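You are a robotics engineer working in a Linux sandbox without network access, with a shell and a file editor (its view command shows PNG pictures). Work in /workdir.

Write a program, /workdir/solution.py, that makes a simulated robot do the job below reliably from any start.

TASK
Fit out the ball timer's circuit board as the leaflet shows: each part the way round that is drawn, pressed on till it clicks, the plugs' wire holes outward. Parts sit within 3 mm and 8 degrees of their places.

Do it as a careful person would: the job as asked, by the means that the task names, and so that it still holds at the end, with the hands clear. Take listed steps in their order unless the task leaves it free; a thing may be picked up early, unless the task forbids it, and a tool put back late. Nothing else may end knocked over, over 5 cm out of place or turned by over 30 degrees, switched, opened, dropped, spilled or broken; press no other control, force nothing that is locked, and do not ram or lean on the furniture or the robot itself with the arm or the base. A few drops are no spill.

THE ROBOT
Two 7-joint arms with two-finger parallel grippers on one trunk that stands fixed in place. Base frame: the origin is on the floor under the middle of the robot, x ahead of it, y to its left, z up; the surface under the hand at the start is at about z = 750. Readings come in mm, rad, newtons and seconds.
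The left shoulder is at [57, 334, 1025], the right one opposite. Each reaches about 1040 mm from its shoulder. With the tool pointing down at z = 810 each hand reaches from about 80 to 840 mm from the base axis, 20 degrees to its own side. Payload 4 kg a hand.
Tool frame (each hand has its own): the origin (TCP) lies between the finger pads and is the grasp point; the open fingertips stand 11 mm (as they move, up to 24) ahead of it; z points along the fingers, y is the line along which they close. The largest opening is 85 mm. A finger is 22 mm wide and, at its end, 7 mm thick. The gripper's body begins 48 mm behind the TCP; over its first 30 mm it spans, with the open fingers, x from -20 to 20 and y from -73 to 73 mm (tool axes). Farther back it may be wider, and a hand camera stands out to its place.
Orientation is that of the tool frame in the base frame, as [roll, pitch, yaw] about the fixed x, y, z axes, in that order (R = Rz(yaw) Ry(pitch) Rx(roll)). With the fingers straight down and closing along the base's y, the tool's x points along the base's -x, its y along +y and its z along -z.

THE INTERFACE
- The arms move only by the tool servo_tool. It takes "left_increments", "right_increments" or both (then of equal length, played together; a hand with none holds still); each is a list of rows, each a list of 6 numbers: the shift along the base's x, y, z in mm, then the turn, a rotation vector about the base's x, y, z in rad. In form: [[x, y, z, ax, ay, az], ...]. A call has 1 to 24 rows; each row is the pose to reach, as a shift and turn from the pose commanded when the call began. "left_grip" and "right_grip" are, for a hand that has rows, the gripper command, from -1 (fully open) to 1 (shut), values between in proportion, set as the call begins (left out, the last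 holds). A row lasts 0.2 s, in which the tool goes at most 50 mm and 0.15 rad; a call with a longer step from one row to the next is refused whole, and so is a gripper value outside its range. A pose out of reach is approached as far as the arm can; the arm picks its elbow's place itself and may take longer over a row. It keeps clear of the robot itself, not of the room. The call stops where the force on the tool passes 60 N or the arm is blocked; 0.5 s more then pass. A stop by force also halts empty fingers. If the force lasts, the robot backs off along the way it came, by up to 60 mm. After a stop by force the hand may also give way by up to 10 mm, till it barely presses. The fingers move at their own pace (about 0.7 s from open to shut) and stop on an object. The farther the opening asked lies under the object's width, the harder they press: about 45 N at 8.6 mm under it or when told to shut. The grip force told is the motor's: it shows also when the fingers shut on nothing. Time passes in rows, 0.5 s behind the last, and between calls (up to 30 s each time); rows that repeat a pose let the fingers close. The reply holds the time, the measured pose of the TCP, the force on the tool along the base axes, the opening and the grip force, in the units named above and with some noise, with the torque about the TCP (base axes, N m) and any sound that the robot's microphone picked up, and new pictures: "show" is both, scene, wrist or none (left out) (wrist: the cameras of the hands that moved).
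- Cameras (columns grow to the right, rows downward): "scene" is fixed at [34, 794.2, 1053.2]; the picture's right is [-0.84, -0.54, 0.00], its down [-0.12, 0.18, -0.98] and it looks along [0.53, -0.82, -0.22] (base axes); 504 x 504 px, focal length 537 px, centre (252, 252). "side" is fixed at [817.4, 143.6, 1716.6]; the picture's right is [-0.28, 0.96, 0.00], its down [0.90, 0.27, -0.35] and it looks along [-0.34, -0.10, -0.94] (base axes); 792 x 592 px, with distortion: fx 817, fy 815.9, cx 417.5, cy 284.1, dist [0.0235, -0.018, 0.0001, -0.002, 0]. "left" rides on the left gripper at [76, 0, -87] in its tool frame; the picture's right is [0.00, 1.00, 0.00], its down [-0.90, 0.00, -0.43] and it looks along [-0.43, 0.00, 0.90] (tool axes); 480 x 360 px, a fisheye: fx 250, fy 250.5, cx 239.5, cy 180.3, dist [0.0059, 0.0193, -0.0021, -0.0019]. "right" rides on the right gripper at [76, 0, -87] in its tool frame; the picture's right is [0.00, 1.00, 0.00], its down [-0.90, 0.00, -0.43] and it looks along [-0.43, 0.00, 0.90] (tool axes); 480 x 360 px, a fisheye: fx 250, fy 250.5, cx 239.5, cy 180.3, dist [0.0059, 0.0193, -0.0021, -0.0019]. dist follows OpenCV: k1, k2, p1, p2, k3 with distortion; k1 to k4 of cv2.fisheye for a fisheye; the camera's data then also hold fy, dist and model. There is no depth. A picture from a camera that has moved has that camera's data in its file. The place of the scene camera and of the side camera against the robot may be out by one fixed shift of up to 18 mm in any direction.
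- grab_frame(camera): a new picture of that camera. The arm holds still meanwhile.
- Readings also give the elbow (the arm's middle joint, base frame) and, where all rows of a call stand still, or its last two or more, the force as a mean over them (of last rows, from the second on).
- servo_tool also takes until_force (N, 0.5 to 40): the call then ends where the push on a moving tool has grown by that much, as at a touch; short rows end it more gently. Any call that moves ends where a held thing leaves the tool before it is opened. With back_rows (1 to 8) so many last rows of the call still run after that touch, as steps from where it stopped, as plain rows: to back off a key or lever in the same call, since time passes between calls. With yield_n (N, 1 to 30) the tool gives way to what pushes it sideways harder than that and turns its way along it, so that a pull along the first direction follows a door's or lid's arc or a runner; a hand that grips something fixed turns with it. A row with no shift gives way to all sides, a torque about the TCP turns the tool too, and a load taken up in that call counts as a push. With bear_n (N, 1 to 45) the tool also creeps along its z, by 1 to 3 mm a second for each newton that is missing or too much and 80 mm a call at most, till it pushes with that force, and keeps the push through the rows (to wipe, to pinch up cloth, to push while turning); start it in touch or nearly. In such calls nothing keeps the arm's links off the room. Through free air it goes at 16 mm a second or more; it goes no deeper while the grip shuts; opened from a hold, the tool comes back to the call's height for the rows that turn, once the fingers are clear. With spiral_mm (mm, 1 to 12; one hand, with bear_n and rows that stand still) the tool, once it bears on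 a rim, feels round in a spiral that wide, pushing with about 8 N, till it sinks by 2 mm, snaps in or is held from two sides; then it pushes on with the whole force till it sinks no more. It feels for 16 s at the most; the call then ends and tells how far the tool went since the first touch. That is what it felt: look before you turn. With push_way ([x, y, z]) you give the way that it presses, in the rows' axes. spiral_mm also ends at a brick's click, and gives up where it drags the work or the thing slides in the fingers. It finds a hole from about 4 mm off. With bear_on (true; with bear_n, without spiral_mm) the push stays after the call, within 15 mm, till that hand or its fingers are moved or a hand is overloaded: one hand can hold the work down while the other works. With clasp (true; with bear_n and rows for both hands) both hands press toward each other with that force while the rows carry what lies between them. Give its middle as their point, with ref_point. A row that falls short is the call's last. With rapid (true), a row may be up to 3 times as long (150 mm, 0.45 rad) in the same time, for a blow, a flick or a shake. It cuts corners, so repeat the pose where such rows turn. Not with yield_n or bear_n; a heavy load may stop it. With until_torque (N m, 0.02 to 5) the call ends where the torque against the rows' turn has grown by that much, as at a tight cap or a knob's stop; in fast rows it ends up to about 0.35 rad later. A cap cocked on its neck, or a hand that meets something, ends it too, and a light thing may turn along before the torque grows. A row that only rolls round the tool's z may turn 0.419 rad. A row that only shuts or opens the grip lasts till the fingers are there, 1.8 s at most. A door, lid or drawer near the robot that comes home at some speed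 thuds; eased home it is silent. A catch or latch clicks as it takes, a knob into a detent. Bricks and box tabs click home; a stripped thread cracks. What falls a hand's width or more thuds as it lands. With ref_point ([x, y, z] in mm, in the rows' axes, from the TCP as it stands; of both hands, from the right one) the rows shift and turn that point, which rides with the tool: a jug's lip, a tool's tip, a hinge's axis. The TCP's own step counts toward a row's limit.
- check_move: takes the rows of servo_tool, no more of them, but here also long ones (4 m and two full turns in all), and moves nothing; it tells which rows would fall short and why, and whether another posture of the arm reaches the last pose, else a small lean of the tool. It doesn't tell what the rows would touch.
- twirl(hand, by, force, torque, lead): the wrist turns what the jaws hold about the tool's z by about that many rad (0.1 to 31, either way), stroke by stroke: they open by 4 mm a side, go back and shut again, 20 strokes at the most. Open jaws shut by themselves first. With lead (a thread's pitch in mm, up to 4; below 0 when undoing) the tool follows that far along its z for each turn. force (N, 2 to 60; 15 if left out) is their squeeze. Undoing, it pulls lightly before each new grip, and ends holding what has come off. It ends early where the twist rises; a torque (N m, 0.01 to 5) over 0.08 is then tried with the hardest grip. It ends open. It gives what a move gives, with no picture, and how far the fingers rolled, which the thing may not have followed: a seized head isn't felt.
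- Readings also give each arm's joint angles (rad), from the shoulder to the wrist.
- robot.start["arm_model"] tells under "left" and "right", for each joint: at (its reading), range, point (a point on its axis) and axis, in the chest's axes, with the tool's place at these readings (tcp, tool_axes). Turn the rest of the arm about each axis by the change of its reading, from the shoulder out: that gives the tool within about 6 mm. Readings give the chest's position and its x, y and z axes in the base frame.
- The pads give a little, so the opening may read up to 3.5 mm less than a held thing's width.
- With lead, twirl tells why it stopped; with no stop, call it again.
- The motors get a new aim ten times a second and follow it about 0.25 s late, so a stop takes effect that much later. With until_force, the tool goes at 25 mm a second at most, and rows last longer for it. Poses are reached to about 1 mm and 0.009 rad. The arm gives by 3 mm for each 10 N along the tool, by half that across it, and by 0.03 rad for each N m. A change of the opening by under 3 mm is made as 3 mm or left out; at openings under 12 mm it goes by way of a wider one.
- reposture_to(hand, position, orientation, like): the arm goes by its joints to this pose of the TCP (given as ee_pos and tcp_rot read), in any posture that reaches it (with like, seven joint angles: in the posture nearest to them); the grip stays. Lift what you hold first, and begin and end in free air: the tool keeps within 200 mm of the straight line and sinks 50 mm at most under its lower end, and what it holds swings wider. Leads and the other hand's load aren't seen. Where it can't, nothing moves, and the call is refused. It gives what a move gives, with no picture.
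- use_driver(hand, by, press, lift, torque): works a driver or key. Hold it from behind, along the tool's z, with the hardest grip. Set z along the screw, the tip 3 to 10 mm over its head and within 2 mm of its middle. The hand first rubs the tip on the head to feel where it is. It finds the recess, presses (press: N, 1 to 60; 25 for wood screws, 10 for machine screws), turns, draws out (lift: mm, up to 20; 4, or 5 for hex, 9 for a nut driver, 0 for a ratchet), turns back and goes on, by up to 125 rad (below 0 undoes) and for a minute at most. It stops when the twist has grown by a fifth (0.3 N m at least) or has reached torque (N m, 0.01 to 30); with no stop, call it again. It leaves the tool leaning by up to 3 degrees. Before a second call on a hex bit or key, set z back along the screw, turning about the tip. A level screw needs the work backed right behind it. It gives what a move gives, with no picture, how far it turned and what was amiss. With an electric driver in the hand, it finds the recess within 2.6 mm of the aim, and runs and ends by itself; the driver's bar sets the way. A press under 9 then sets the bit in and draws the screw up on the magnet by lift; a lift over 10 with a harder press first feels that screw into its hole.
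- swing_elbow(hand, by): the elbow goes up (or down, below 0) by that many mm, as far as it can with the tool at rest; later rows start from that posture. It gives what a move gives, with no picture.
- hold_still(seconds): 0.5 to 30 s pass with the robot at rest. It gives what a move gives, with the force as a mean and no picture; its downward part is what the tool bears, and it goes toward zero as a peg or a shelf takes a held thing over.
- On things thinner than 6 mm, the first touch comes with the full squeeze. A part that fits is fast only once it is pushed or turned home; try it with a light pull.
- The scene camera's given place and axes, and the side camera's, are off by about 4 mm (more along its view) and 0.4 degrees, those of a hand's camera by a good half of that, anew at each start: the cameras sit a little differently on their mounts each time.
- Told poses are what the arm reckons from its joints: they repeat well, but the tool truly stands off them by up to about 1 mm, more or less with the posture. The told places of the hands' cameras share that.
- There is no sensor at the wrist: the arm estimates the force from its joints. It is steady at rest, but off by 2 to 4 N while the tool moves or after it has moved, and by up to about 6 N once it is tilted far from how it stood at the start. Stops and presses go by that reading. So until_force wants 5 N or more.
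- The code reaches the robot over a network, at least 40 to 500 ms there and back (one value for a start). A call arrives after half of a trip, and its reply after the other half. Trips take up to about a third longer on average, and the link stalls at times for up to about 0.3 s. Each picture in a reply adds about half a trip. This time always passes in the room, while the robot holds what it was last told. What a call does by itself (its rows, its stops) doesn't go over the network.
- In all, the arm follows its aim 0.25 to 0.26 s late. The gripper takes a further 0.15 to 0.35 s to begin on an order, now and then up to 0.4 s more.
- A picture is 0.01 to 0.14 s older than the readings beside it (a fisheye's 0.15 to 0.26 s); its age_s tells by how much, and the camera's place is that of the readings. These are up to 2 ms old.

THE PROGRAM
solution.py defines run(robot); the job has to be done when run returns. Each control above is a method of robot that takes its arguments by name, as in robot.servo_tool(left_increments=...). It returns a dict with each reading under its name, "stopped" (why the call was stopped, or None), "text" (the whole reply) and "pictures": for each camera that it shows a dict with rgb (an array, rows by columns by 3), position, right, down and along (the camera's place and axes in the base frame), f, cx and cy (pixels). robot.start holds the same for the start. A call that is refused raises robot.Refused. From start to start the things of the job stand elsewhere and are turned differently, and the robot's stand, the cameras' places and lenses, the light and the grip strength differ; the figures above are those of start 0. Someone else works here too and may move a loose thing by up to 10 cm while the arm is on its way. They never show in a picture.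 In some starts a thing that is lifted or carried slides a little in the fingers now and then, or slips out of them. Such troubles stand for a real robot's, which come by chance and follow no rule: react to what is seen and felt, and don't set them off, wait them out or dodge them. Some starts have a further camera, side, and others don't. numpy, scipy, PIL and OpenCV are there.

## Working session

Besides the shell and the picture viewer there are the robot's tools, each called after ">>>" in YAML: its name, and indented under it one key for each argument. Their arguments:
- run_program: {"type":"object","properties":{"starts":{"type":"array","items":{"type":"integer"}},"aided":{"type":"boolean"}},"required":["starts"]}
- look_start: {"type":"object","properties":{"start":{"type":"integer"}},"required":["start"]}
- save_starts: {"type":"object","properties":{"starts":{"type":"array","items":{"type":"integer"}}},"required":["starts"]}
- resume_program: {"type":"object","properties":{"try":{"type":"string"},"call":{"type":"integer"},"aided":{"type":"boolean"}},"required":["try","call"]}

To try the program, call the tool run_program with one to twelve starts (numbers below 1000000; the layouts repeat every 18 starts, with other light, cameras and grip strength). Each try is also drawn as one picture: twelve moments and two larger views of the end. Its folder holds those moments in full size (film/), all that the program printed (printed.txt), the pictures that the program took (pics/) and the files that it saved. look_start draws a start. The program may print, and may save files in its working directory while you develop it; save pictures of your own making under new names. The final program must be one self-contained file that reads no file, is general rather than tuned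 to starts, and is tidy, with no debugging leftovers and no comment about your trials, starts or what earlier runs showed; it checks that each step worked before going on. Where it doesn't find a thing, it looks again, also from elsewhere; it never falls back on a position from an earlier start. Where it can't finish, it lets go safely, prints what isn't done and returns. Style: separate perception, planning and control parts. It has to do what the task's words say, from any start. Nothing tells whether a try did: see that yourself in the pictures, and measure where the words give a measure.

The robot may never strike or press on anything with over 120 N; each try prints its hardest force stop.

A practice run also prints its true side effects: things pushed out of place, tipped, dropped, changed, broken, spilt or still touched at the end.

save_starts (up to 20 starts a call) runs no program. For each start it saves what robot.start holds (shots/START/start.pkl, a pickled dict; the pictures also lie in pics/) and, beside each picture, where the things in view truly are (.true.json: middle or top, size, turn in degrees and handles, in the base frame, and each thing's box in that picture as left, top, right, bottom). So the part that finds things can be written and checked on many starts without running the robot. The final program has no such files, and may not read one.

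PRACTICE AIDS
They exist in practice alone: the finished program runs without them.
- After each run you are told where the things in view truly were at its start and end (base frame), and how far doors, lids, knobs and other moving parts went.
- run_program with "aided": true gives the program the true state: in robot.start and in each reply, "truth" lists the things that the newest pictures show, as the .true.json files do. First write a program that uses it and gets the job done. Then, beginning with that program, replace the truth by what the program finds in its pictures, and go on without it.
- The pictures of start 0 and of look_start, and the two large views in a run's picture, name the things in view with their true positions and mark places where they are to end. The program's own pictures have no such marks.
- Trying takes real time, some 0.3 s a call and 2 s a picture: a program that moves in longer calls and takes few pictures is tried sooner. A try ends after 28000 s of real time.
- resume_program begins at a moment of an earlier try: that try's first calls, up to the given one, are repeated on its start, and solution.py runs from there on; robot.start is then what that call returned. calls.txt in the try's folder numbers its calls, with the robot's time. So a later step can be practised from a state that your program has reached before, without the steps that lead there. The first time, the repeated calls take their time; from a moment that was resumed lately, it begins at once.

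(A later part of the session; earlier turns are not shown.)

```bash
cd /workdir/dev; cat job.py
```

```text
class Job:
    """Fits the parts one after the other, looking before each step and checking after it."""

    TRIES, SEARCHES, SURE, REAL = 14, 3, 18.0, 0.3

    def __init__(self, robot):
        link = Link(robot)
        self.arms = [Arm(link, "right"), Arm(link, "left")]
        self.bench, self.busy, self.parked = None, self.arms[0], []

    def go(self, arm, goal):
        """Takes an arm to a pose, with the other one out of its way."""
        for other in self.arms:
            if other is not arm:
                self.park(other)
        self.busy, self.parked = arm, [other for other in self.parked if other is not arm]
        return self.travel(arm, goal)

    def travel(self, arm, goal):
        if not self.bench:
            return arm.travel(goal, TABLE_HEIGHT + 170, [])
        return arm.travel(goal, self.bench.base.top, self.bench.grounds() + self.bench.obstacles())

    def park(self, arm):
        rest = Pose(aimed(0, 0), arm.model.shoulder + [270, 210 * arm.model.side, 35])
        if arm not in self.parked and self.travel(arm, rest):
            self.parked.append(arm)

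    def picture(self, arm):
        view = arm.picture()
        view.balance(self.bench.mat_points())
        return view

    def nearer_arm(self, place):
        return self.busy if self.busy.model.side * place[1] > -100 else self.arms[int(place[1] > 0)]

    def look(self, arm, target, azimuth, slant):
        """A list with the close picture of a point from one side, or an empty one where the camera can't get there."""
        direction = turn(Z, azimuth) @ turn(Y, np.radians(slant)) @ Z
        tool = viewpoint(self.bench, arm.model, arm.joints, target, direction)
        return [self.picture(arm)] if tool and self.go(arm, tool) else []

    def look_twice(self, arm, target):
        return self.look(arm, target, QUARTER, 22) + self.look(arm, target, -QUARTER, 22)

    def locate_board(self):
        """Looks over the table from one place after another till the board shows; None where it doesn't."""
        for ahead, aside in itertools.product((560, 440, 660), (0, 1, -1)):
            arm = self.arms[aside > 0]
            if self.go(arm, camera_at([ahead, 250 * aside, TABLE_HEIGHT + 340], 40)):
                board, share = find_board(arm.picture(), TABLE_HEIGHT + MAT_OVER_TABLE + PCB_OVER_MAT)
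                if share > 0.5:
                    return board
        return None

    def survey(self, round_):
        """Pictures the whole mat from above, each round from other places, and takes the board's pose from them."""
        shots, (back, height) = [], ((-70, 275), (-100, 235), (-40, 235))[round_ % 3]
        for arm in sorted(self.arms, key=lambda arm: arm is not self.busy):
            for aside in (60, 190, 320)[::1 if arm is self.busy else -1]:
                place = self.bench.frame.apply([-arm.model.side * (aside + 30 * (round_ % 3)), back, height])
                if self.go(arm, camera_at(place, 25)):
                    shots.append((arm, self.picture(arm)))
        views = [view.correct(arm.mount.place) for arm, view in shots]
        if not self.bench.follow_board(views, 4):
            self.bench.board = self.locate_board() or self.bench.board
        return views

    def search(self, kind, round_):
        """Looks for a part that has gone missing, all over the mat and from close by on the board."""
        views = self.survey(round_)
        for x in (-50, 50):
            place = self.bench.board.apply([x, 0, 0])
            views += self.look_twice(self.nearer_arm(place), place)
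        self.bench.update(views, self.bench.PARTS_AREA, kind)

    def inspect(self, part, mishap):
        """Looks at a part and its neighbours from close by, from more sides while in doubt; None if it isn't there.

        After a mishap it may lie any way up, and on the board."""
        bench, kind, place = self.bench, part.kind, part.pose.p
        arm, favour = self.nearer_arm(place), 0 if mishap else 12
        views = self.look_twice(arm, place)
        bench.loose.remove(part)
        if views:
            bench.update(views, bench.area_round(place, 65), kind if mishap else None)
        near = [other for other in bench.candidates(kind) if np.linalg.norm(other.pose.p - place) < 25]
        if not views or not near:
            return None
        bench.loose.remove(near[0])
        part = identify(kind, views, near[0].pose.p, bench, favour)
        side = max(part.pose.R.T, key=lambda axis: np.hypot(axis[0], axis[1]))
        for azimuth in np.arctan2(side[1], side[0]) + QUARTER * np.array([0, 2, 1, 3]):
            if part.margin < self.SURE and part.quality > self.REAL:
                views += self.look(arm, part.pose.p, azimuth, 48)
                part = identify(kind, views, part.pose.p, bench, favour)
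        if part.quality < self.REAL:
            return None
        bench.loose.append(part)
        return part

    def pick(self, arm, part, transfer):
        """Takes a part up after a last look at it; False, with the hand open and raised, where that fails."""
        grip, goal = transfer.grip, transfer.source @ transfer.grip.pose
        if not (self.go(arm, goal.shifted(Z * HOVER)) and still_there(part, self.picture(arm))):
            return False
        arm.open_to(transfer.opening)
        met = arm.touch_down(goal, 0)
        if met is None or met < 3:
            if met is not None:
                arm.lift(0.8)
            if not arm.grasp(grip.width, grip.pose.inverse().apply(part.kind.hull)):
                arm.open_to(transfer.opening)
        arm.lift(HOVER)
        return arm.load is not None

    def put_down(self, arm, part, target, grip):
        """Sets a held part on the mat and lets go of it."""
        goal = target @ grip.pose
        if not self.go(arm, goal.shifted(Z * 25)):
            goal = Pose(arm.pose.R, np.r_[arm.pose.p[:2], goal.p[2]])
        arm.touch_down(goal, 8)
        arm.lift(0.5)
        self.let_go(arm, part, grip)

    def let_go(self, arm, part, grip):
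        """Opens the fingers, draws them up and takes the part to lie under them."""
        held = arm.pose @ grip.pose.inverse()
        part.pose, part.quality = Pose(held.R, np.r_[held.p[:2], self.bench.mat.top + 9]), 1.0
        arm.open_to(grip.width + 9)
        arm.lift(HOVER)

    def seat(self, arm, part, transfer):
        """Presses a held part on to its socket till it clicks and lets go; False, still holding it, where it doesn't."""
        bench, grip = self.bench, transfer.grip
        on_board = bench.board.inverse() @ transfer.target @ grip.pose
        if not (self.go(arm, (bench.board @ on_board).shifted(Z * 25)) and arm.holds(grip.width)):
            return False
        view, held = self.picture(arm), Part(part.kind, arm.pose @ grip.pose.inverse())
        if not bench.follow_board([view], 0.3, [block_of(held, 1)]):
            return False
        clicked = any(arm.push_home(aim) for aim in aims(bench.board @ on_board, slide_in_hand(held, view)))
        if clicked:
            arm.open_to(grip.width + 7)
        arm.lift(HOVER)
        return clicked

    def handle(self, part, socket):
        """Makes a part's next move toward a socket; False after a mishap."""
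        bench = self.bench
        handling = Handling(bench, [arm.model for arm in self.arms], self.busy.model, part, socket)
        transfer = handling.next_transfer()
        if not transfer:
            bench.loose.remove(part)
            return False
        arm = next(arm for arm in self.arms if arm.model is transfer.arm)
        try:
            if not self.pick(arm, part, transfer):
                return False
            if not transfer.seats:
                self.put_down(arm, part, transfer.target, transfer.grip)
                return True
            if self.seat(arm, part, transfer):
                bench.loose.remove(part)
                bench.filled.append(socket)
                return True
            self.put_down(arm, part, handling.way_back(transfer), transfer.grip)
            bench.board = self.locate_board() or bench.board
        except Dropped:
            self.let_go(arm, part, transfer.grip)
        return False

    def fit(self, socket):
        """Gets a part of the right kind on to a socket, by way of the mat where it has to be turned or handed over."""
        bench, searches, mishap = self.bench, 0, False
        for _ in range(self.TRIES):
            candidates = bench.candidates(socket.kind)
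            if socket in bench.filled or not candidates and searches == self.SEARCHES:
                return
            if candidates:
                part = self.inspect(candidates[0], mishap)
                mishap |= not (part and self.handle(part, socket))
            else:
                searches, mishap = searches + 1, True
                self.search(socket.kind, searches)

    def fit_all(self):
        board = self.locate_board()
        if not board:
            return
        self.bench = bench = Bench(board)
        views = self.survey(0)
        bench.follow_board(self.look_twice(self.nearer_arm(board.p), board.p), 2)
        bench.frame = bench.board
        bench.update(views, bench.PARTS_AREA)
        for socket in SOCKETS * 2:
            self.fit(socket)

    def withdraw(self):
        """Sets down what a hand still holds and takes both hands clear."""
        for arm in self.arms:
            try:
                if arm.load is not None:
                    arm.load = None
                    arm.touch_down(Pose(arm.pose.R, np.r_[arm.pose.p[:2], self.bench.table.top + 25]), 8)
                    arm.open_to(arm.gap + 9)
                    arm.lift(HOVER)
                self.park(arm)
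            except arm.link.robot.Refused as refusal:
                print(f"The {arm.name} hand could not be taken clear: {refusal}")

    def report(self):
        missing = [socket for socket in SOCKETS if not self.bench or socket not in self.bench.filled]
        for socket in missing:
            print(f"Not done: the {socket.kind.name} at {socket.label}.")
        if not missing:
            print("All parts are fitted.")


def run(robot):
    job = Job(robot)
    try:
        job.fit_all()
    except robot.Refused as refusal:
        print(f"Stopped, as the robot refused a call: {refusal}")
    job.withdraw()
    job.report()
```

```bash
cd /workdir/dev; cat geom.py hand.py kin.py parts.py camera.py
```

```text
import functools
import itertools
from dataclasses import dataclass, field, replace

import cv2
import numpy as np
from scipy.spatial import ConvexHull
from scipy.spatial.transform import Rotation

X, Y, Z = np.eye(3)


def unit(v):
    return v / np.maximum(np.linalg.norm(v, axis=-1, keepdims=True), 1e-12)


def cross(a, b):
    return np.array([a[1] * b[2] - a[2] * b[1], a[2] * b[0] - a[0] * b[2], a[0] * b[1] - a[1] * b[0]])


def spin(rotvec):
    return cv2.Rodrigues(np.asarray(rotvec, float))[0]


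def turn(axis, angle):
    return spin(axis * angle)


def rotvec(rot):
    return Rotation.from_matrix(rot).as_rotvec()


def angle_between(a, b):
    return float(np.arccos(np.clip(a @ b, -1, 1)))


@dataclass(frozen=True, eq=False)
class Pose:
    R: np.ndarray
    p: np.ndarray

    def __matmul__(self, other):
        return Pose(self.R @ other.R, self.R @ other.p + self.p)

    def apply(self, points):
        return np.asarray(points) @ self.R.T + self.p

    def inverse(self):
        return Pose(self.R.T, -self.R.T @ self.p)

    def shifted(self, by):
        return Pose(self.R, self.p + by)


DOWN = np.diag([-1.0, 1.0, -1.0])
CAMERA = np.array([76.0, 0.0, -87.0])
SIGHT = unit(np.array([-0.33, 0.0, 0.94]))
OPEN = 85.0
PAD_HALF = 11.0


def tip_reach(gap):
    """How far the fingertips stand ahead of the TCP at an opening."""
    return np.sqrt(57.15 ** 2 - (gap / 2 - 4.9) ** 2) - 33.3


def aimed(heading, lean):
    """Tool orientation with the camera's side toward `heading` and the fingers leaning that way."""
    return turn(Z, heading + np.pi) @ turn(Y, lean) @ DOWN


def lattice(xs, ys, zs):
    return np.array(list(itertools.product(xs, ys, zs)), float)


@functools.lru_cache(maxsize=256)
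def finger_points(gap):
    """Points on both fingers, in the tool frame."""
    one = np.vstack([lattice(np.linspace(-11, 11, 7), (0, 3.5, 7), (0, -5, -11, -18, -26)),
                     lattice((-8, -3, 3, 8), (10, 13), (-4, -11, -18, -26))]) + [0, gap / 2, tip_reach(gap)]
    return np.vstack([one, one * [1, -1, 1]])


@functools.lru_cache(maxsize=256)
def body_points(gap):
    """Points on the linkage, the gripper's body, the camera and the wrist, in the tool frame."""
    knuckle, joint = np.array([0, 68, -72]), np.array([0, gap / 2 + 27, tip_reach(gap) - 47])
    spine = [joint + (knuckle - joint) * k for k in np.linspace(0, 1, 5)]
    spine += [[0, gap / 2 + y, tip_reach(gap) + z] for y, z in ((0, -36), (13, -36), (20, -42))]
    linkage = (np.array(spine)[:, None] + lattice((-18, -6, 6, 18), [0], [0])).reshape(-1, 3)
    round_ = np.linspace(0, 2 * np.pi, 18, endpoint=False)
    rings = [np.c_[r * np.cos(round_), r * np.sin(round_), np.full(18, z)]
             for r, z in ((38, -100), (38, -115), (38, -130), (40, -160), (44, -220), (50, -310))]
    across = (-15, -5, 5, 15)
    return np.vstack([linkage, linkage * [1, -1, 1], *rings,
                      lattice((-56, -44, -32), across, (-82, -95, -108, -120)),
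                      *[lattice([x], across, [z]) for x, z in ((62, -94), (76, -87), (90, -81), (99, -104))],
                      lattice((60, 80), np.linspace(-48, 48, 7), (-142, -168))])


def hand_pieces(gap):
    """Convex pieces of the gripper that hide the room from its camera, in the tool frame."""
    tip, inner = tip_reach(gap), gap / 2
    pad = lattice((-11, 11), (inner, inner + 7), (tip, tip - 38))
    back = lattice((-9, 9), (inner + 7, inner + 14), (tip - 6, tip - 38))
    link = np.vstack([lattice((-19, 19), (inner + 2, inner + 32), (tip - 34, tip - 50)), lattice((-19, 19), (6, 74), [-76])])
    palm = lattice((-37, 0, 37), (-40, 0, 40), (-68, -100))
    return [palm] + [piece * [1, side, 1] for piece in (pad, back, link) for side in (1, -1)]


def hand_points(gap):
    return np.vstack([finger_points(gap), body_points(gap)])


class ArmModel:
    """Closed-form kinematics of one arm, with the elbow's swivel as the free choice."""

    SWIVELS = np.radians(np.arange(-30, 61, 10))

    def __init__(self, model, chest_position, chest_axes):
        rot, shift, axes, points = np.eye(3), np.zeros(3), [], []
        for angle, point, axis in zip(model["at"], np.array(model["point"]), np.array(model["axis"])):
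            axes.append(rot @ axis)
            points.append(rot @ point + shift)
            back = Rotation.from_rotvec(-angle * unit(axis)).as_matrix()
            shift, rot = shift + rot @ (point - back @ point), rot @ back
        self.signs = np.sign(np.sum(axes, axis=1))
        self.limits = np.array(model["range"])
        self.tool_zero = rot @ np.array(model["tool_axes"]).T
        self.upper, self.fore = points[3][2] - points[1][2], points[5][2] - points[3][2]
        self.hand = (rot @ model["tcp"] + shift)[2] - points[5][2]
        self.chest = np.array(chest_axes).T
        self.shoulder = chest_position + self.chest @ [points[0][0], points[0][1], points[1][2]]
        self.side = np.sign(points[0][1])

    def forward(self, joints):
        """The tool's pose at these joint angles."""
        rot, place = self.chest, self.shoulder
        lengths = (0, self.upper, 0, self.fore, 0, self.hand, 0)
        for k, angle in enumerate(self.signs * joints):
            rot = rot @ turn(Y if k % 2 else Z, angle)
            place = place + lengths[k] * rot[:, 2]
        return Pose(rot @ self.tool_zero, place)

    def postures(self, tool):
        """Joint angles for each swivel, and how much room each leaves to limits and singular postures."""
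        reach = self.chest.T @ (tool.p - self.hand * tool.R[:, 2] - self.shoulder)
        length = np.linalg.norm(reach)
        slack = self.upper + self.fore - length
        if slack <= 0 or length < 250:
            return None, np.full(len(self.SWIVELS), -1.0)
        along = reach / length
        up = unit(Z - along[2] * along)
        out = self.side * cross(up, along)
        ahead = (length ** 2 + self.upper ** 2 - self.fore ** 2) / (2 * length)
        swing = np.outer(np.cos(self.SWIVELS), up) + np.outer(np.sin(self.SWIVELS), out)
        elbow = ahead * along + np.sqrt(self.upper ** 2 - ahead ** 2) * swing
        first, second = elbow / self.upper, (reach - elbow) / self.fore
        wanted = self.chest.T @ tool.R @ self.tool_zero.T
        links = [np.broadcast_to(v, first.shape) for v in (Z, first, second, wanted[:, 2])]
        hinges = [np.cross(a, b) for a, b in zip(links, links[1:])]
        hinges = [np.broadcast_to(Y, first.shape), *hinges, np.broadcast_to(wanted[:, 1], first.shape)]
        joints = np.empty((len(first), 7))
        for k in range(4):
            a, b = hinges[k], hinges[k + 1]
            joints[:, 2 * k] = np.arctan2((np.cross(a, b) * links[k]).sum(1), (a * b).sum(1))
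        for k in range(3):
            joints[:, 2 * k + 1] = np.arccos(np.clip((links[k] * links[k + 1]).sum(1), -1, 1))
        joints *= self.signs
        room = np.minimum(joints - self.limits[:, 0], self.limits[:, 1] - joints)
        room[:, 3] = min(slack / 60, room[0, 3])
        room[:, 5] = np.minimum(room[:, 5], joints[:, 5] - 0.15)
        return joints, room.min(1)

    def solve(self, tool):
        """The most comfortable joint angles for a pose and their room; under 0 is out of reach."""
        joints, room = self.postures(tool)
        if joints is None:
            return None, -1.0
        best = np.argmax(np.minimum(room, 0.5) - 0.25 * np.abs(self.SWIVELS - 0.2))
        return joints[best], room[best]
def oblong(length, width, x=0.0, y=0.0):
    return np.array([[-1, -1], [1, -1], [1, 1], [-1, 1]]) * [length / 2, width / 2] + [x, y]


def circle(radius, x=0.0, y=0.0, corners=20):
    angles = np.linspace(0, 2 * np.pi, corners, endpoint=False)
    return radius * np.c_[np.cos(angles), np.sin(angles)] + [x, y]


def raised(outline, z):
    return np.c_[outline, np.full(len(outline), float(z))]


def solid(colour, *levels, bottom=None):
    """The faces of a convex body through outlines at rising heights, each as (corners, colour)."""
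    rings = [raised(outline, z) for outline, z in levels]
    walls = [np.array([low[k - 1], low[k], high[k], high[k - 1]])
             for low, high in zip(rings, rings[1:]) for k in range(len(low))]
    return [(rings[0][::-1], bottom or colour)] + [(corners, colour) for corners in [*walls, rings[-1]]]


def prism(colour, outline, low, high, bottom=None):
    return solid(colour, (outline, low), (outline, high), bottom=bottom)


def lathe(colour, *levels):
    return solid(colour, *[(circle(radius), z) for radius, z in levels])


def on_top(colour, z, *outlines):
    return [(raised(outline, z), colour) for outline in outlines]


def digit(x):
    return [oblong(5, 1, x, y) for y in (-5.8, 0, 5.8)] + [oblong(1, 11, x + side) for side in (-2.8, 2.8)]


QUARTER = np.pi / 2
UPRIGHT, UPSIDE_DOWN = np.eye(3), turn(X, np.pi)
ON_SIDES = [turn(X, QUARTER), turn(X, -QUARTER)]
ON_ENDS = [turn(Y, QUARTER), turn(Y, -QUARTER)]
FRONT = np.array([Y, Z, X]).T


class Marking:
    """Print, screws or holes on one flat side of a part: points of that side, and how far each is marked."""

    PITCH = 0.5

    def __init__(self, rot, height, side, *marks, contrast=0.15):
        images = np.zeros((2, 101, 101), np.uint8)
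        for image, outlines in zip(images, ([side], marks)):
            for outline in outlines:
                cv2.fillConvexPoly(image, np.round((outline / self.PITCH + 50) * 16).astype(np.int32), 255, shift=4)
        rows, columns = np.nonzero(cv2.erode(images[0], np.ones((5, 5))))
        self.points = raised((np.c_[columns, rows] - 50) * self.PITCH, height) @ rot.T
        self.normal, self.contrast = rot[:, 2], contrast
        self.marked = cv2.GaussianBlur(images[1] / 255, (0, 0), 1.2)[rows, columns]


class Kind:
    """One sort of part: its shape about the middle of its box, and how it may lie, be held and be seated."""

    def __init__(self, name, colours, solids, markings, rests, ways=1, shoulder=None):
        self.name, self.colours, self.markings, self.rests, self.ways = name, colours, markings, rests, ways
        self.round = ways > 4
        corners = np.vstack([corners for faces in solids for corners, _ in faces])
        self.size = np.ptp(corners, axis=0)
        middle = Z * self.size[2] / 2
        self.hull = corners[ConvexHull(corners).vertices] - middle
        self.radius = np.linalg.norm(self.hull, axis=1).max()
        self.faces = [(corners - middle, colour, layer) for layer, faces in enumerate(solids) for corners, colour in faces]
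        across = [0] if self.round else (-5, -2.5, 0, 2.5, 5)
        self.core = lattice(across, across, np.linspace(1, (shoulder or self.size[2]) - 1, 9)) - middle

    def drop(self, rot):
        """How far the part reaches below its middle in an orientation."""
        return -(self.hull @ rot[2]).min()


def lamp(colour):
    solids = [lathe(colour, (6.5, 0), (6.5, 9)), lathe(colour, (5, 9), (5, 15), (4.6, 17), (3.4, 18.7), (1, 20))]
    return Kind(colour + " lamp", [colour], solids, [], [UPRIGHT, turn(Y, np.radians(104))], ways=24, shoulder=10)


def cap(colour):
    return Kind(colour + " button cap", [colour], [prism(colour, oblong(13, 13), 0, 11)],
                [Marking(UPSIDE_DOWN, 5.5, oblong(13, 13), oblong(5, 5))], [UPRIGHT, UPSIDE_DOWN, ON_ENDS[0]], ways=4)


DISPLAY = Kind("display", ["red", "metal"], [
    prism("dark", oblong(50, 20), 0, 8.4, bottom="black"),
    prism("red", oblong(50, 20), 8.4, 10),
    prism("pale", oblong(43.4, 17.6, -1.5), 10, 17) + on_top("glass", 17, oblong(41.6, 15.8, -1.5))
    + on_top("metal", 17, *[bar for x in (-17.5, -7.5, 2.5, 12.5) for bar in digit(x)]),
], [], [UPRIGHT, UPSIDE_DOWN, *ON_SIDES], shoulder=10)
CONTROLLER = Kind("controller", ["blue", "black"], [
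    prism("dark", oblong(44, 18, 0.5), 0, 8.4, bottom="black"),
    prism("blue", oblong(44, 18, 0.5), 8.4, 10) + on_top("pins", 10, oblong(38, 1.6, 0, -7.5), oblong(38, 1.6, 0, 7.5)),
    prism("dark", oblong(7.8, 7.8, 4.2), 10, 11),
    prism("pale", oblong(5.6, 4.8, 14.5), 10, 12),
    prism("metal", oblong(8.5, 8, -18.25), 10, 14),
], [], [UPRIGHT, turn(Y, np.radians(176)), *ON_SIDES], shoulder=10)
RELAY = Kind("relay", ["blue"], [prism("blue", oblong(19, 15), 0, 16)], [
    Marking(UPRIGHT, 8, oblong(19, 15), oblong(14.3, 3.2, 0, 2.75), oblong(7, 3.2, 0, -2.45)),
    Marking(UPSIDE_DOWN, 8, oblong(19, 15), oblong(10, 4)),
], [UPRIGHT, UPSIDE_DOWN, *ON_SIDES, *ON_ENDS])
PLUG = Kind("terminal plug", ["green"], [prism("green", oblong(15, 16), 0, 15)], [
    Marking(UPRIGHT, 7.5, oblong(15, 16), circle(2.1, -2.9, -3.6), circle(2.1, -2.9, 3.6)),
    Marking(FRONT, 7.5, oblong(16, 15), oblong(4.6, 6, -3.7, 1.5), oblong(4.6, 6, 3.7, 1.5)),
    Marking(UPSIDE_DOWN, 7.5, oblong(15, 16), oblong(7, 3)),
], [UPRIGHT, UPSIDE_DOWN, *ON_SIDES, *ON_ENDS])
KNOB = Kind("speed knob", ["metal"], [
    lathe("metal", (8.8, 0), (10, 1)), lathe("mirror", (10, 1), (10, 15.5)), lathe("metal", (10, 15.5), (8.8, 17)),
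], [Marking(UPSIDE_DOWN, 8.5, circle(9), circle(3))], [UPRIGHT, UPSIDE_DOWN, ON_ENDS[0]], ways=24)
BUZZER = Kind("buzzer", ["black"], [lathe("black", (8, 0), (8, 11), (7.5, 12))],
              [Marking(UPSIDE_DOWN, 6, circle(8), circle(3.2), contrast=0.8)], [UPRIGHT, UPSIDE_DOWN, ON_ENDS[0]], ways=24)
RED_LAMP, GREEN_LAMP, YELLOW_CAP, WHITE_CAP = lamp("red"), lamp("green"), cap("yellow"), cap("white")


@dataclass(frozen=True, eq=False)
class Socket:
    """A place on the board, in its frame: x to the right and y up as the leaflet draws it, z from the PCB's top."""

    label: str
    kind: Kind
    x: float
    y: float
    outline: np.ndarray


SOCKETS = [
    Socket("DISPLAY", DISPLAY, -52, 36, oblong(53.8, 24)),
    Socket("CONTROLLER", CONTROLLER, -52, -2, oblong(48, 21.2)),
    Socket("FEED", RELAY, 40, 36, oblong(22.5, 19.1)),
    Socket("LIFT", RELAY, 40, 0, oblong(22.5, 19.1)),
    Socket("RED", RED_LAMP, 2, 36, circle(8.3)),
    Socket("GREEN", GREEN_LAMP, 2, 0, circle(8.3)),
    Socket("SPEED", KNOB, 2, -37, circle(9.8)),
    Socket("BUZZER", BUZZER, 42, -37, circle(9.8)),
    Socket("YELLOW", YELLOW_CAP, -70, -37, oblong(15.7, 15.7)),
    Socket("WHITE", WHITE_CAP, -36, -37, oblong(15.7, 15.7)),
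    Socket("GATE A", PLUG, 78, 30, oblong(18.6, 19.6)),
    Socket("GATE B", PLUG, 78, -12, oblong(18.6, 19.6)),
]
KINDS = list(dict.fromkeys(socket.kind for socket in SOCKETS))
PCB_SIZE, BASE_SIZE, MAT_SIZE, MAT_OFFSET = (186, 112), (200, 126), (680, 250), -50
TABLE_HEIGHT, MAT_OVER_TABLE, PCB_OVER_MAT, SEAT_HEIGHT, PIN_HEIGHT = 750.0, 7.0, 17.0, 3.0, 9.0


@dataclass(eq=False)
class Part:
    kind: Kind
    pose: Pose
    quality: float = 1.0
    margin: float = 0.0


def ramp(value, low, high):
    return np.clip((value - low) / (high - low), 0, 1)


def sample(image, pixels, method=cv2.INTER_LINEAR):
    return cv2.remap(image, pixels.astype(np.float32), None, method)


class View:
    """One picture of a hand camera, with the camera's pose in the base frame."""

    def __init__(self, picture, tool, gap):
        self.camera = Pose(np.array([picture["right"], picture["down"], picture["along"]]).T, np.array(picture["position"]))
        self.tool, self.gap = tool, gap
        self.rgb = np.asarray(picture["rgb"], np.float32)
        self.focal = np.array([picture["f"], picture.get("fy", picture["f"])])
        self.centre = np.array([picture["cx"], picture["cy"]])
        self.dist = picture["dist"]
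        self.clear = self.beside_hand()
        self.grey = np.median(self.rgb[self.clear > 0]) * np.array([0.92, 1.0, 1.07], np.float32)

    def correct(self, place):
        """Takes the camera to sit at this place in the tool frame."""
        self.camera = Pose(self.camera.R, self.tool.apply(place))
        self.clear = self.beside_hand()
        return self

    def project(self, points):
        q = (points - self.camera.p) @ self.camera.R
        radius = np.maximum(np.hypot(q[..., 0], q[..., 1]), 1e-9)
        theta = np.arctan2(radius, q[..., 2])
        k, t2 = self.dist, np.minimum(theta * theta, 2.5)
        bent = theta * (1 + t2 * (k[0] + t2 * (k[1] + t2 * (k[2] + t2 * k[3]))))
        return self.centre + self.focal * q[..., :2] * (bent / radius)[..., None]

    def beside_hand(self):
        """1 where the picture shows the room, 0 where the gripper or the lens's rim hides it."""
        clear = np.zeros(self.rgb.shape[:2], np.float32)
        cv2.circle(clear, tuple(self.centre.astype(int).tolist()), 275, 1, -1)
        clear[:2], clear[:, :2], clear[:, -2:] = 0, 0, 0
        for piece in hand_pieces(self.gap):
            outline = cv2.convexHull(np.round(self.project(self.tool.apply(piece))).astype(np.int32))
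            cv2.fillConvexPoly(clear, outline, 0)
        return cv2.erode(clear, np.ones((3, 3)))

    def sees(self, points):
        return sample(self.clear, self.project(np.atleast_2d(points))[None])[0] > 0.99

    def balance(self, points):
        """Takes the colour at these points of the mat as the picture's measure of light."""
        seen = self.sees(points)
        if seen.sum() > 20:
            self.grey = np.median(sample(self.rgb, self.project(points[seen])[None])[0], axis=0)


HUES = {"blue": (142, 28), "green": (218, 24), "yellow": (273, 11), "orange": (300, 14), "red": (355, 24)}


def colour_maps(rgb, grey):
    """How well each pixel fits each colour, from 0 to 1, and the picture as brightness and two tints."""
    light = np.log(np.maximum(rgb, 0) / grey + 0.1)
    level = light.max(axis=-1)
    a, b = light[..., 0] - light[..., 1] - 0.08, light[..., 2] - light[..., 1] + 0.07
    strength, hue = np.hypot(a, b), np.degrees(np.arctan2(b, a))
    maps = {name: ramp(strength, 0.15, 0.3) * ramp(np.abs((hue - middle + 180) % 360 - 180), 1.4 * width, 0.8 * width)
            for name, (middle, width) in HUES.items()}
    maps["metal"] = np.maximum(ramp(strength, 0.1, 0.055), ramp(rgb.min(axis=-1), 235, 250))
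    maps["white"] = maps["metal"] * ramp(level, -0.4, 0.1)
    maps["black"] = np.maximum(maps["metal"] * ramp(level, 0.05, -0.25), ramp(level, -0.7, -1.1))
    maps["glass"] = (maps["metal"] + maps["black"]) / 2
    maps["dark"] = np.maximum(maps["black"], 0.2 + 0.6 * ramp(level, -0.1, -0.6))
    maps["pale"] = np.maximum(maps["white"], 0.2 + 0.6 * ramp(light.min(axis=-1), 0.05, 0.35))
    return maps, np.dstack([light.mean(axis=-1), 1.2 * a, 1.2 * b])


def edge_maps(image, blur):
    """The strength of the edges, and their direction as the cosine and sine of twice its angle."""
    smooth = cv2.GaussianBlur(image, (0, 0), blur)
    dx, dy = (cv2.Sobel(smooth, -1, *order, scale=1 / 8) for order in ((1, 0), (0, 1)))
    cosine, sine = (dx * dx - dy * dy).sum(axis=-1), 2 * (dx * dy).sum(axis=-1)
    square = np.sqrt(cosine * cosine + sine * sine) + 1e-9
    return np.sqrt(square), cosine / square, sine / square
```

```bash
cd /workdir/dev; cat outline.py match.py
```

```text
ACROSS = np.arange(-8, 9) / 4
LINE = (1 - (ACROSS / 0.8) ** 2) * np.exp(-(ACROSS / 0.8) ** 2 / 2)
LINE = (LINE - LINE.mean()) / 3
STEP = -ACROSS * np.exp(-ACROSS ** 2 / 2) / 3.5


def dashes(corners, spacing, closed=True):
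    """Points along a polygon's sides, each with the side's direction."""
    found = []
    for a, b in zip(corners, np.roll(corners, -1, axis=0) if closed else corners[1:]):
        count = max(int(np.linalg.norm(b - a) / spacing), 1)
        found += [np.r_[a + (b - a) * (k + 1) / (count + 1), unit(b - a)] for k in range(count)]
    return np.array(found)


def nudged(pose, by):
    return pose @ Pose(spin(by[3:]), by[:3])


def trace(view, layers, pose, reach):
    """For the points of outlines: the way across them in the picture, and how far off and how clearly it shows them."""
    steps = np.arange(-6 * reach - 16, 6 * reach + 17) / 4
    across, response = [], []
    for image, kernel, outline in layers:
        at, on = (view.project(pose.apply(outline[:, :3] + ahead * outline[:, 3:])) for ahead in (0, 0.1))
        across.append(unit((on - at)[:, ::-1] * [-1, 1]))
        profiles = sample(image, at[:, None] + steps[:, None] * across[-1][:, None], cv2.INTER_CUBIC)
        response.append(np.lib.stride_tricks.sliding_window_view(profiles, len(kernel), axis=1) @ kernel)
    across, response, steps = np.vstack(across), np.vstack(response), steps[8:-8]
    offsets = lattice(*[np.arange(-reach, reach + 0.5)] * 2, [0])[:, :2] @ across.T
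    votes = np.clip(response, 0, 0.3)[np.arange(len(across)), np.round((offsets - steps[0]) * 4).astype(int)].sum(axis=1)
    response[np.abs(steps - offsets[votes.argmax()][:, None]) > 2] = 0
    return across, steps[response.argmax(axis=1)], response.max(axis=1)


def fit_outline(pose, pictures, spread, reach):
    """Shifts and turns a pose, about as far as `spread` allows, till its outlines lie on lines or steps.

    `pictures` holds each view with its layers, (image, kernel, outline). Also gives the share of points that agree."""
    total, share = np.zeros(6), 0.0
    for width in (reach, 3, 2, 1):
        slopes, offsets, found = [], [], []
        for view, layers in pictures:
            across, offset, strength = trace(view, layers, pose, width)
            points = np.vstack([outline[:, :3] for _, _, outline in layers])
            moved = np.array([view.project(nudged(pose, by).apply(points)) for by in 1e-4 * np.eye(7, 6)])
            slopes.append(((moved[:6] - moved[6]) * across).sum(axis=-1).T * 1e4 * spread)
            offsets.append(offset)
            found.append(strength > 0.08)
        slopes, offsets, found = np.vstack(slopes), np.hstack(offsets), np.hstack(found)
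        weights = found * 1.0
        for _ in range(5):
            step = np.linalg.solve(slopes.T * weights @ slopes + np.eye(6), slopes.T * weights @ offsets - total)
            misses = offsets - slopes @ step
            weights = found / (1 + (misses / 0.5) ** 2)
        pose, total, share = nudged(pose, step * spread), total + step, np.mean(found & (np.abs(misses) < 1))
    return pose, share


PAD_EDGES = [([11, 6.4, -4], [11, 6.4, -8], 0.7), ([10.3, 1.5, -0.5], [10.3, 6, -0.5], 0.4),
             ([-6, 0, 1.7], [6, 0, 1.7], 1.0), ([-10.6, 0, -30], [-10.6, 0, -5], 1.5)]


def find_mount(view):
    """The camera's place in the tool frame that puts the open fingers where they show, and the share of their edges that fit."""
    tip = np.array([0, view.gap / 2, tip_reach(view.gap)])
    one = np.vstack([dashes(tip + [a, b], spacing, closed=False) for a, b, spacing in PAD_EDGES])
    outline = np.vstack([one, one * [1, -1, 1, -1, 1, -1]])
    pictures = [(view, [(view.rgb.mean(axis=-1) / 100, STEP, outline)])]
    spread = np.array([4, 4, 4, 0.0001, 0.0001, 0.0001])
    fits = [fit_outline(view.tool.shifted(view.camera.R[:, 2] * depth), pictures, spread, 12) for depth in range(-8, 9, 2)]
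    fitted, share = max(fits, key=lambda fit: fit[1])
    return fitted.inverse().apply(view.camera.p), share


class Mount:
    """Where a hand camera truly sits, as learnt from the pictures that show the open fingers most clearly."""

    def __init__(self):
        self.fits = []

    def learn(self, view):
        if view.gap > OPEN - 1:
            self.fits.append(find_mount(view))

    @property
    def place(self):
        best = max((share for _, share in self.fits), default=0)
        clear = [place for place, share in self.fits if share > max(best - 0.12, 0.6)]
        return np.median(clear or [CAMERA], axis=0)


SOCKET_LINES = np.vstack([dashes(raised(socket.outline + [socket.x, socket.y], 0), 2.5) for socket in SOCKETS])
PCB_EDGE = dashes(raised(oblong(*PCB_SIZE), -0.8), 2.5)


def in_sight(view, pose, outline, blocks):
    """Which points of an outline show in a picture, hidden neither by the hand nor by a block."""
    points = pose.apply(outline[:, :3])
    toward = view.camera.p - points
    rays = points + np.arange(1, 45, 3)[:, None, None] * toward / toward[:, 2:]
    return view.sees(points) & np.all([block.distance(rays).min(axis=0) > 0.5 for block in blocks], axis=0)


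def fit_board(board, views, blocks, rise):
    """The board's pose by its edge and the white lines round its sockets, and the share of these that were seen.

    `rise` tells how far its height may be off."""
    pictures = []
    for view in views:
        toward = board.inverse().apply(view.camera.p) - SOCKET_LINES[:, :3]
        lines = SOCKET_LINES[(toward * np.cross(SOCKET_LINES[:, 3:], Z)).sum(axis=1) > -0.35 * toward[:, 2]]
        lines, edge = (outline[in_sight(view, board, outline, blocks)] for outline in (lines, PCB_EDGE))
        red, green, _ = np.moveaxis(view.rgb / view.grey, -1, 0)
        if len(lines) > 25 and len(edge) > 0:
            pictures.append((view, [(red, LINE, lines), (1.5 * (green - red), STEP, edge)]))
    if not pictures:
        return board, 0.0
    spread = np.array([5, 5, rise, 0.0001, 0.0001, 0.03])
    guesses = [nudged(board, [x, y, 0, 0, 0, yaw]) for x, y, yaw in lattice((0, -4, 4), (0, -4, 4), (0, -0.04, 0.04))]
    best, _ = max((fit_outline(guess, pictures, spread, 4) for guess in guesses), key=lambda fit: fit[1])
    return fit_outline(best, pictures, spread, 2)
class Patch:
    """The piece of a picture round a point, resampled square to the line of sight, to match a part's shape against."""

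    EDGE_WORTH, MARK_WORTH, COLOUR_BAR, EDGE_BAR = 1.6, 80.0, 0.4, 0.35

    def __init__(self, view, middle, kind, search):
        self.view, self.middle, self.kind = view, middle, kind
        self.distance = np.linalg.norm(middle - view.camera.p)
        ahead = (middle - view.camera.p) / self.distance
        right = unit(cross(view.camera.R[:, 1], ahead))
        self.axes = np.array([right, cross(ahead, right), ahead])
        self.pitch = max(0.8 * self.distance / view.focal[0], kind.radius / 45)
        self.inner, self.outer = int((1.05 * kind.radius) / self.pitch) + 4, int(search / self.pitch) + 2
        steps = np.arange(-self.inner - self.outer, self.inner + self.outer + 1) * self.pitch
        pixels = view.project(middle + steps[:, None, None] * self.axes[1] + steps[:, None] * self.axes[0])
        self.rgb = sample(view.rgb, pixels, cv2.INTER_CUBIC)
        maps, self.tones = colour_maps(self.rgb, view.grey)
        strength, cosine, sine = edge_maps(self.tones, 0.8)
        sharp = strength / (cv2.GaussianBlur(strength, (0, 0), 3.5) + 0.02)
        self.colours = sorted({colour for _, colour, _ in kind.faces})
        self.known = [k for k, colour in enumerate(self.colours) if colour in maps]
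        layers = [(maps[self.colours[k]] - self.COLOUR_BAR) * self.pitch ** 2 for k in self.known]
        layers += [layer * self.EDGE_WORTH * self.pitch for layer in (sharp * cosine, sharp * sine, -self.EDGE_BAR + 0 * sine)]
        self.clear = cv2.erode(sample(view.clear, pixels), np.ones((3, 3)))
        self.layers = [(layer * self.clear).astype(np.float32) for layer in layers]
        self.corners = np.vstack([corners for corners, _, _ in kind.faces])
        self.ends = np.cumsum([0] + [len(corners) for corners, _, _ in kind.faces])
        self.normals = unit(np.array([cross(c[1] - c[0], c[2] - c[1]) for c, _, _ in kind.faces]))
        self.stacking = np.array([layer for _, _, layer in kind.faces])
        self.paint = np.array([[colour == other for other in self.colours] for _, colour, _ in kind.faces], np.float32)
        self.matt = np.array([0.25 if colour == "mirror" else 1.0 for _, colour, _ in kind.faces])[:, None]

    def pixels(self, offsets):
        local = offsets @ self.axes.T
        return local[..., :2] * self.distance / (self.distance + local[..., 2:]) / self.pitch

    def sketch(self, rot):
        """The colours and edges that the part would show in an orientation."""
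        eye = rot.T @ (self.view.camera.p - self.middle)
        facing = np.flatnonzero(((eye - self.corners[self.ends[:-1]]) * self.normals).sum(axis=1) > 0)
        order = facing[np.argsort(self.stacking[facing] * np.sign(eye[2]), kind="stable")]
        size = 2 * self.inner + 1
        corners = np.round(((self.pixels(self.corners @ rot.T) + self.inner) * 3 + 1) * 16).astype(np.int32)
        index = np.zeros((3 * size, 3 * size), np.uint8)
        for k in order.tolist():
            cv2.fillConvexPoly(index, corners[self.ends[k]:self.ends[k + 1]], k + 1, shift=4)
        looks = np.zeros((256, 1, len(self.colours) + 4), np.float32)
        looks[1:len(self.paint) + 1, 0] = np.c_[self.paint, 0.7 * self.normals, np.ones(len(self.paint))] * self.matt
        drawn = cv2.resize(looks[index, 0], (size, size), interpolation=cv2.INTER_AREA)
        strength, cosine, sine = edge_maps(drawn, 0.7)
        strength *= 0.65
        return [drawn[..., k] for k in self.known] + [strength * cosine, strength * sine, strength]

    def scores(self, rot, shifts):
        """How well the picture shows the part in an orientation at each shift, and what a clear match would score."""
        sketch = self.sketch(rot)
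        fit = sum(cv2.matchTemplate(layer, np.ascontiguousarray(drawn), cv2.TM_CCORR) for layer, drawn in zip(self.layers, sketch))
        area = sum(drawn.sum() for drawn in sketch[:-3]) * self.pitch ** 2
        full = (1 - self.COLOUR_BAR) * area + (1.5 - self.EDGE_BAR) * self.EDGE_WORTH * self.pitch * sketch[-1].sum()
        return sample(fit, (self.pixels(shifts) + self.outer)[None], cv2.INTER_CUBIC)[0], full

    def marks(self, pose):
        """How much the sides that face the camera speak for a pose by their print, screws and holes."""
        evidence = 0.0
        for marking in self.kind.markings:
            points = pose.apply(marking.points)
            facing = unit(self.view.camera.p - points.mean(axis=0)) @ pose.R @ marking.normal
            pixels = (self.pixels(points - self.middle) + self.inner + self.outer)[None]
            if facing > 0.2 and sample(self.clear, pixels).min() > 0.5:
                tones = sample(self.tones, pixels)[0]
                odd = np.linalg.norm(tones - np.median(tones[marking.marked < 0.1], axis=0), axis=1)
                spread = np.cov(odd, marking.marked)
                likeness = max(spread[0, 1], 0) ** 2 / (spread[0, 0] * spread[1, 1] + 1e-9)
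                evidence += facing * (likeness * ramp(spread[0, 1] / spread[1, 1], 0, marking.contrast) - 0.12)
        return self.MARK_WORTH * evidence


@dataclass(frozen=True)
class Match:
    """A pose with its score per picture, and that score's share of what a clear match would get."""

    score: float
    share: float = field(compare=False)
    pose: Pose = field(compare=False)

    def __lt__(self, other):
        return self.score < other.score


def best_place(patches, rot, places):
    """The best of some places for a part in an orientation."""
    results = [patch.scores(rot, places - patch.middle) for patch in patches]
    total = sum(scores for scores, _ in results)
    best = total.argmax()
    return Match(total[best] / len(patches), total[best] / sum(full for _, full in results), Pose(rot, places[best]))


def grid(middle, reach, pitch, axes=(X, Y)):
    steps = np.arange(-int(reach / pitch), int(reach / pitch) + 1) * pitch
    return middle + np.stack(np.meshgrid(*[steps] * len(axes)), axis=-1).reshape(-1, len(axes)) @ np.array(axes)


def yaws(kind, rest, pitch):
    """The turns about the vertical that look different for a part lying this way."""
    upright = abs(rest[2, 2]) > 0.99
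    return np.arange(0, 2 * np.pi / (kind.ways if upright else 1) - 1e-6, 1 if upright and kind.round else pitch)


def polish(patches, rot, places, axes, degrees):
    """Turns a part about the axes, in ever finer steps, as long as its match gets better."""
    best = best_place(patches, rot, places)
    for angle, axis, sign in itertools.product(np.radians(degrees), axes, (1, -1)):
        for _ in range(4):
            trial = best_place(patches, turn(axis, sign * angle) @ best.pose.R, places)
            if not best < trial:
                break
            best = trial
    return best


def resting_matches(patches, bench, reach, pitch, rests):
    """Each way of lying on the bench that matches better than the turns next to it, the best first."""
    kind, peaks = patches[0].kind, []
    for rest in rests:
        places = bench.places(patches[0].middle, reach, kind.drop(rest))
        ring = [best_place(patches, turn(Z, yaw) @ rest, places) for yaw in yaws(kind, rest, pitch)]
        peaks += [match for k, match in enumerate(ring) if not match < max(ring[k - 1], ring[(k + 1) % len(ring)])]
    return sorted(peaks, reverse=True)


def alike(kind, a, b):
    """Whether two orientations of a part call for the same handling."""
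    if kind.round or kind.ways > 1:
        return angle_between(a[:, 2], b[:, 2]) < 0.5
    return np.linalg.norm(rotvec(a @ b.T)) < 0.5


def identify(kind, views, guess, bench, favour):
    """A part's pose from close pictures, and by how much it beats every other way of lying; upright gets a favour."""
    patches = [Patch(view, guess, kind, 12) for view in views]
    rated = []
    peaks = resting_matches(patches, bench, 8, np.radians(12), kind.rests)
    for peak in [peak for peak in peaks[:26] if peak.score > peaks[0].score - 90]:
        match = polish(patches, peak.pose.R, grid(peak.pose.p, 1, 0.25, (X, Y, Z)), [Z], (4, 2))
        evidence = sum(patch.marks(match.pose) for patch in patches) / np.sqrt(len(patches))
        rated.append((match.score + evidence + favour * (match.pose.R[2, 2] > 0.9), match))
    top, best = max(rated)
    margin = top - max([rating for rating, match in rated if not alike(kind, match.pose.R, best.pose.R)], default=-np.inf)
    leaning = polish(patches, best.pose.R, grid(best.pose.p, 5, 0.5, (X, Y, Z)), [*best.pose.R.T], (8, 4, 2))
    if leaning.score > best.score + max(0.2 * abs(best.score), 40):
        best = leaning
    return Part(kind, best.pose, best.share, margin)


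def match_near(kind, view, pose, directions, reach):
    """Matches a part near a known pose in one picture, free to shift in these directions."""
    return best_place([Patch(view, pose.p, kind, reach + 3)], pose.R, grid(pose.p, reach, 0.25, directions))


def still_there(part, view):
    match = match_near(part.kind, view, part.pose, (X, Y), 6)
    return match.share > 0.45 * part.quality and np.linalg.norm(match.pose.p - part.pose.p) < 3.5


def slide_in_hand(part, view):
    """How far a held part shows off the place where it was gripped."""
    across = unit(cross(view.tool.R[:, 1], part.pose.p - view.camera.p))
    return match_near(part.kind, view, part.pose, [across], 6).pose.p - part.pose.p
```

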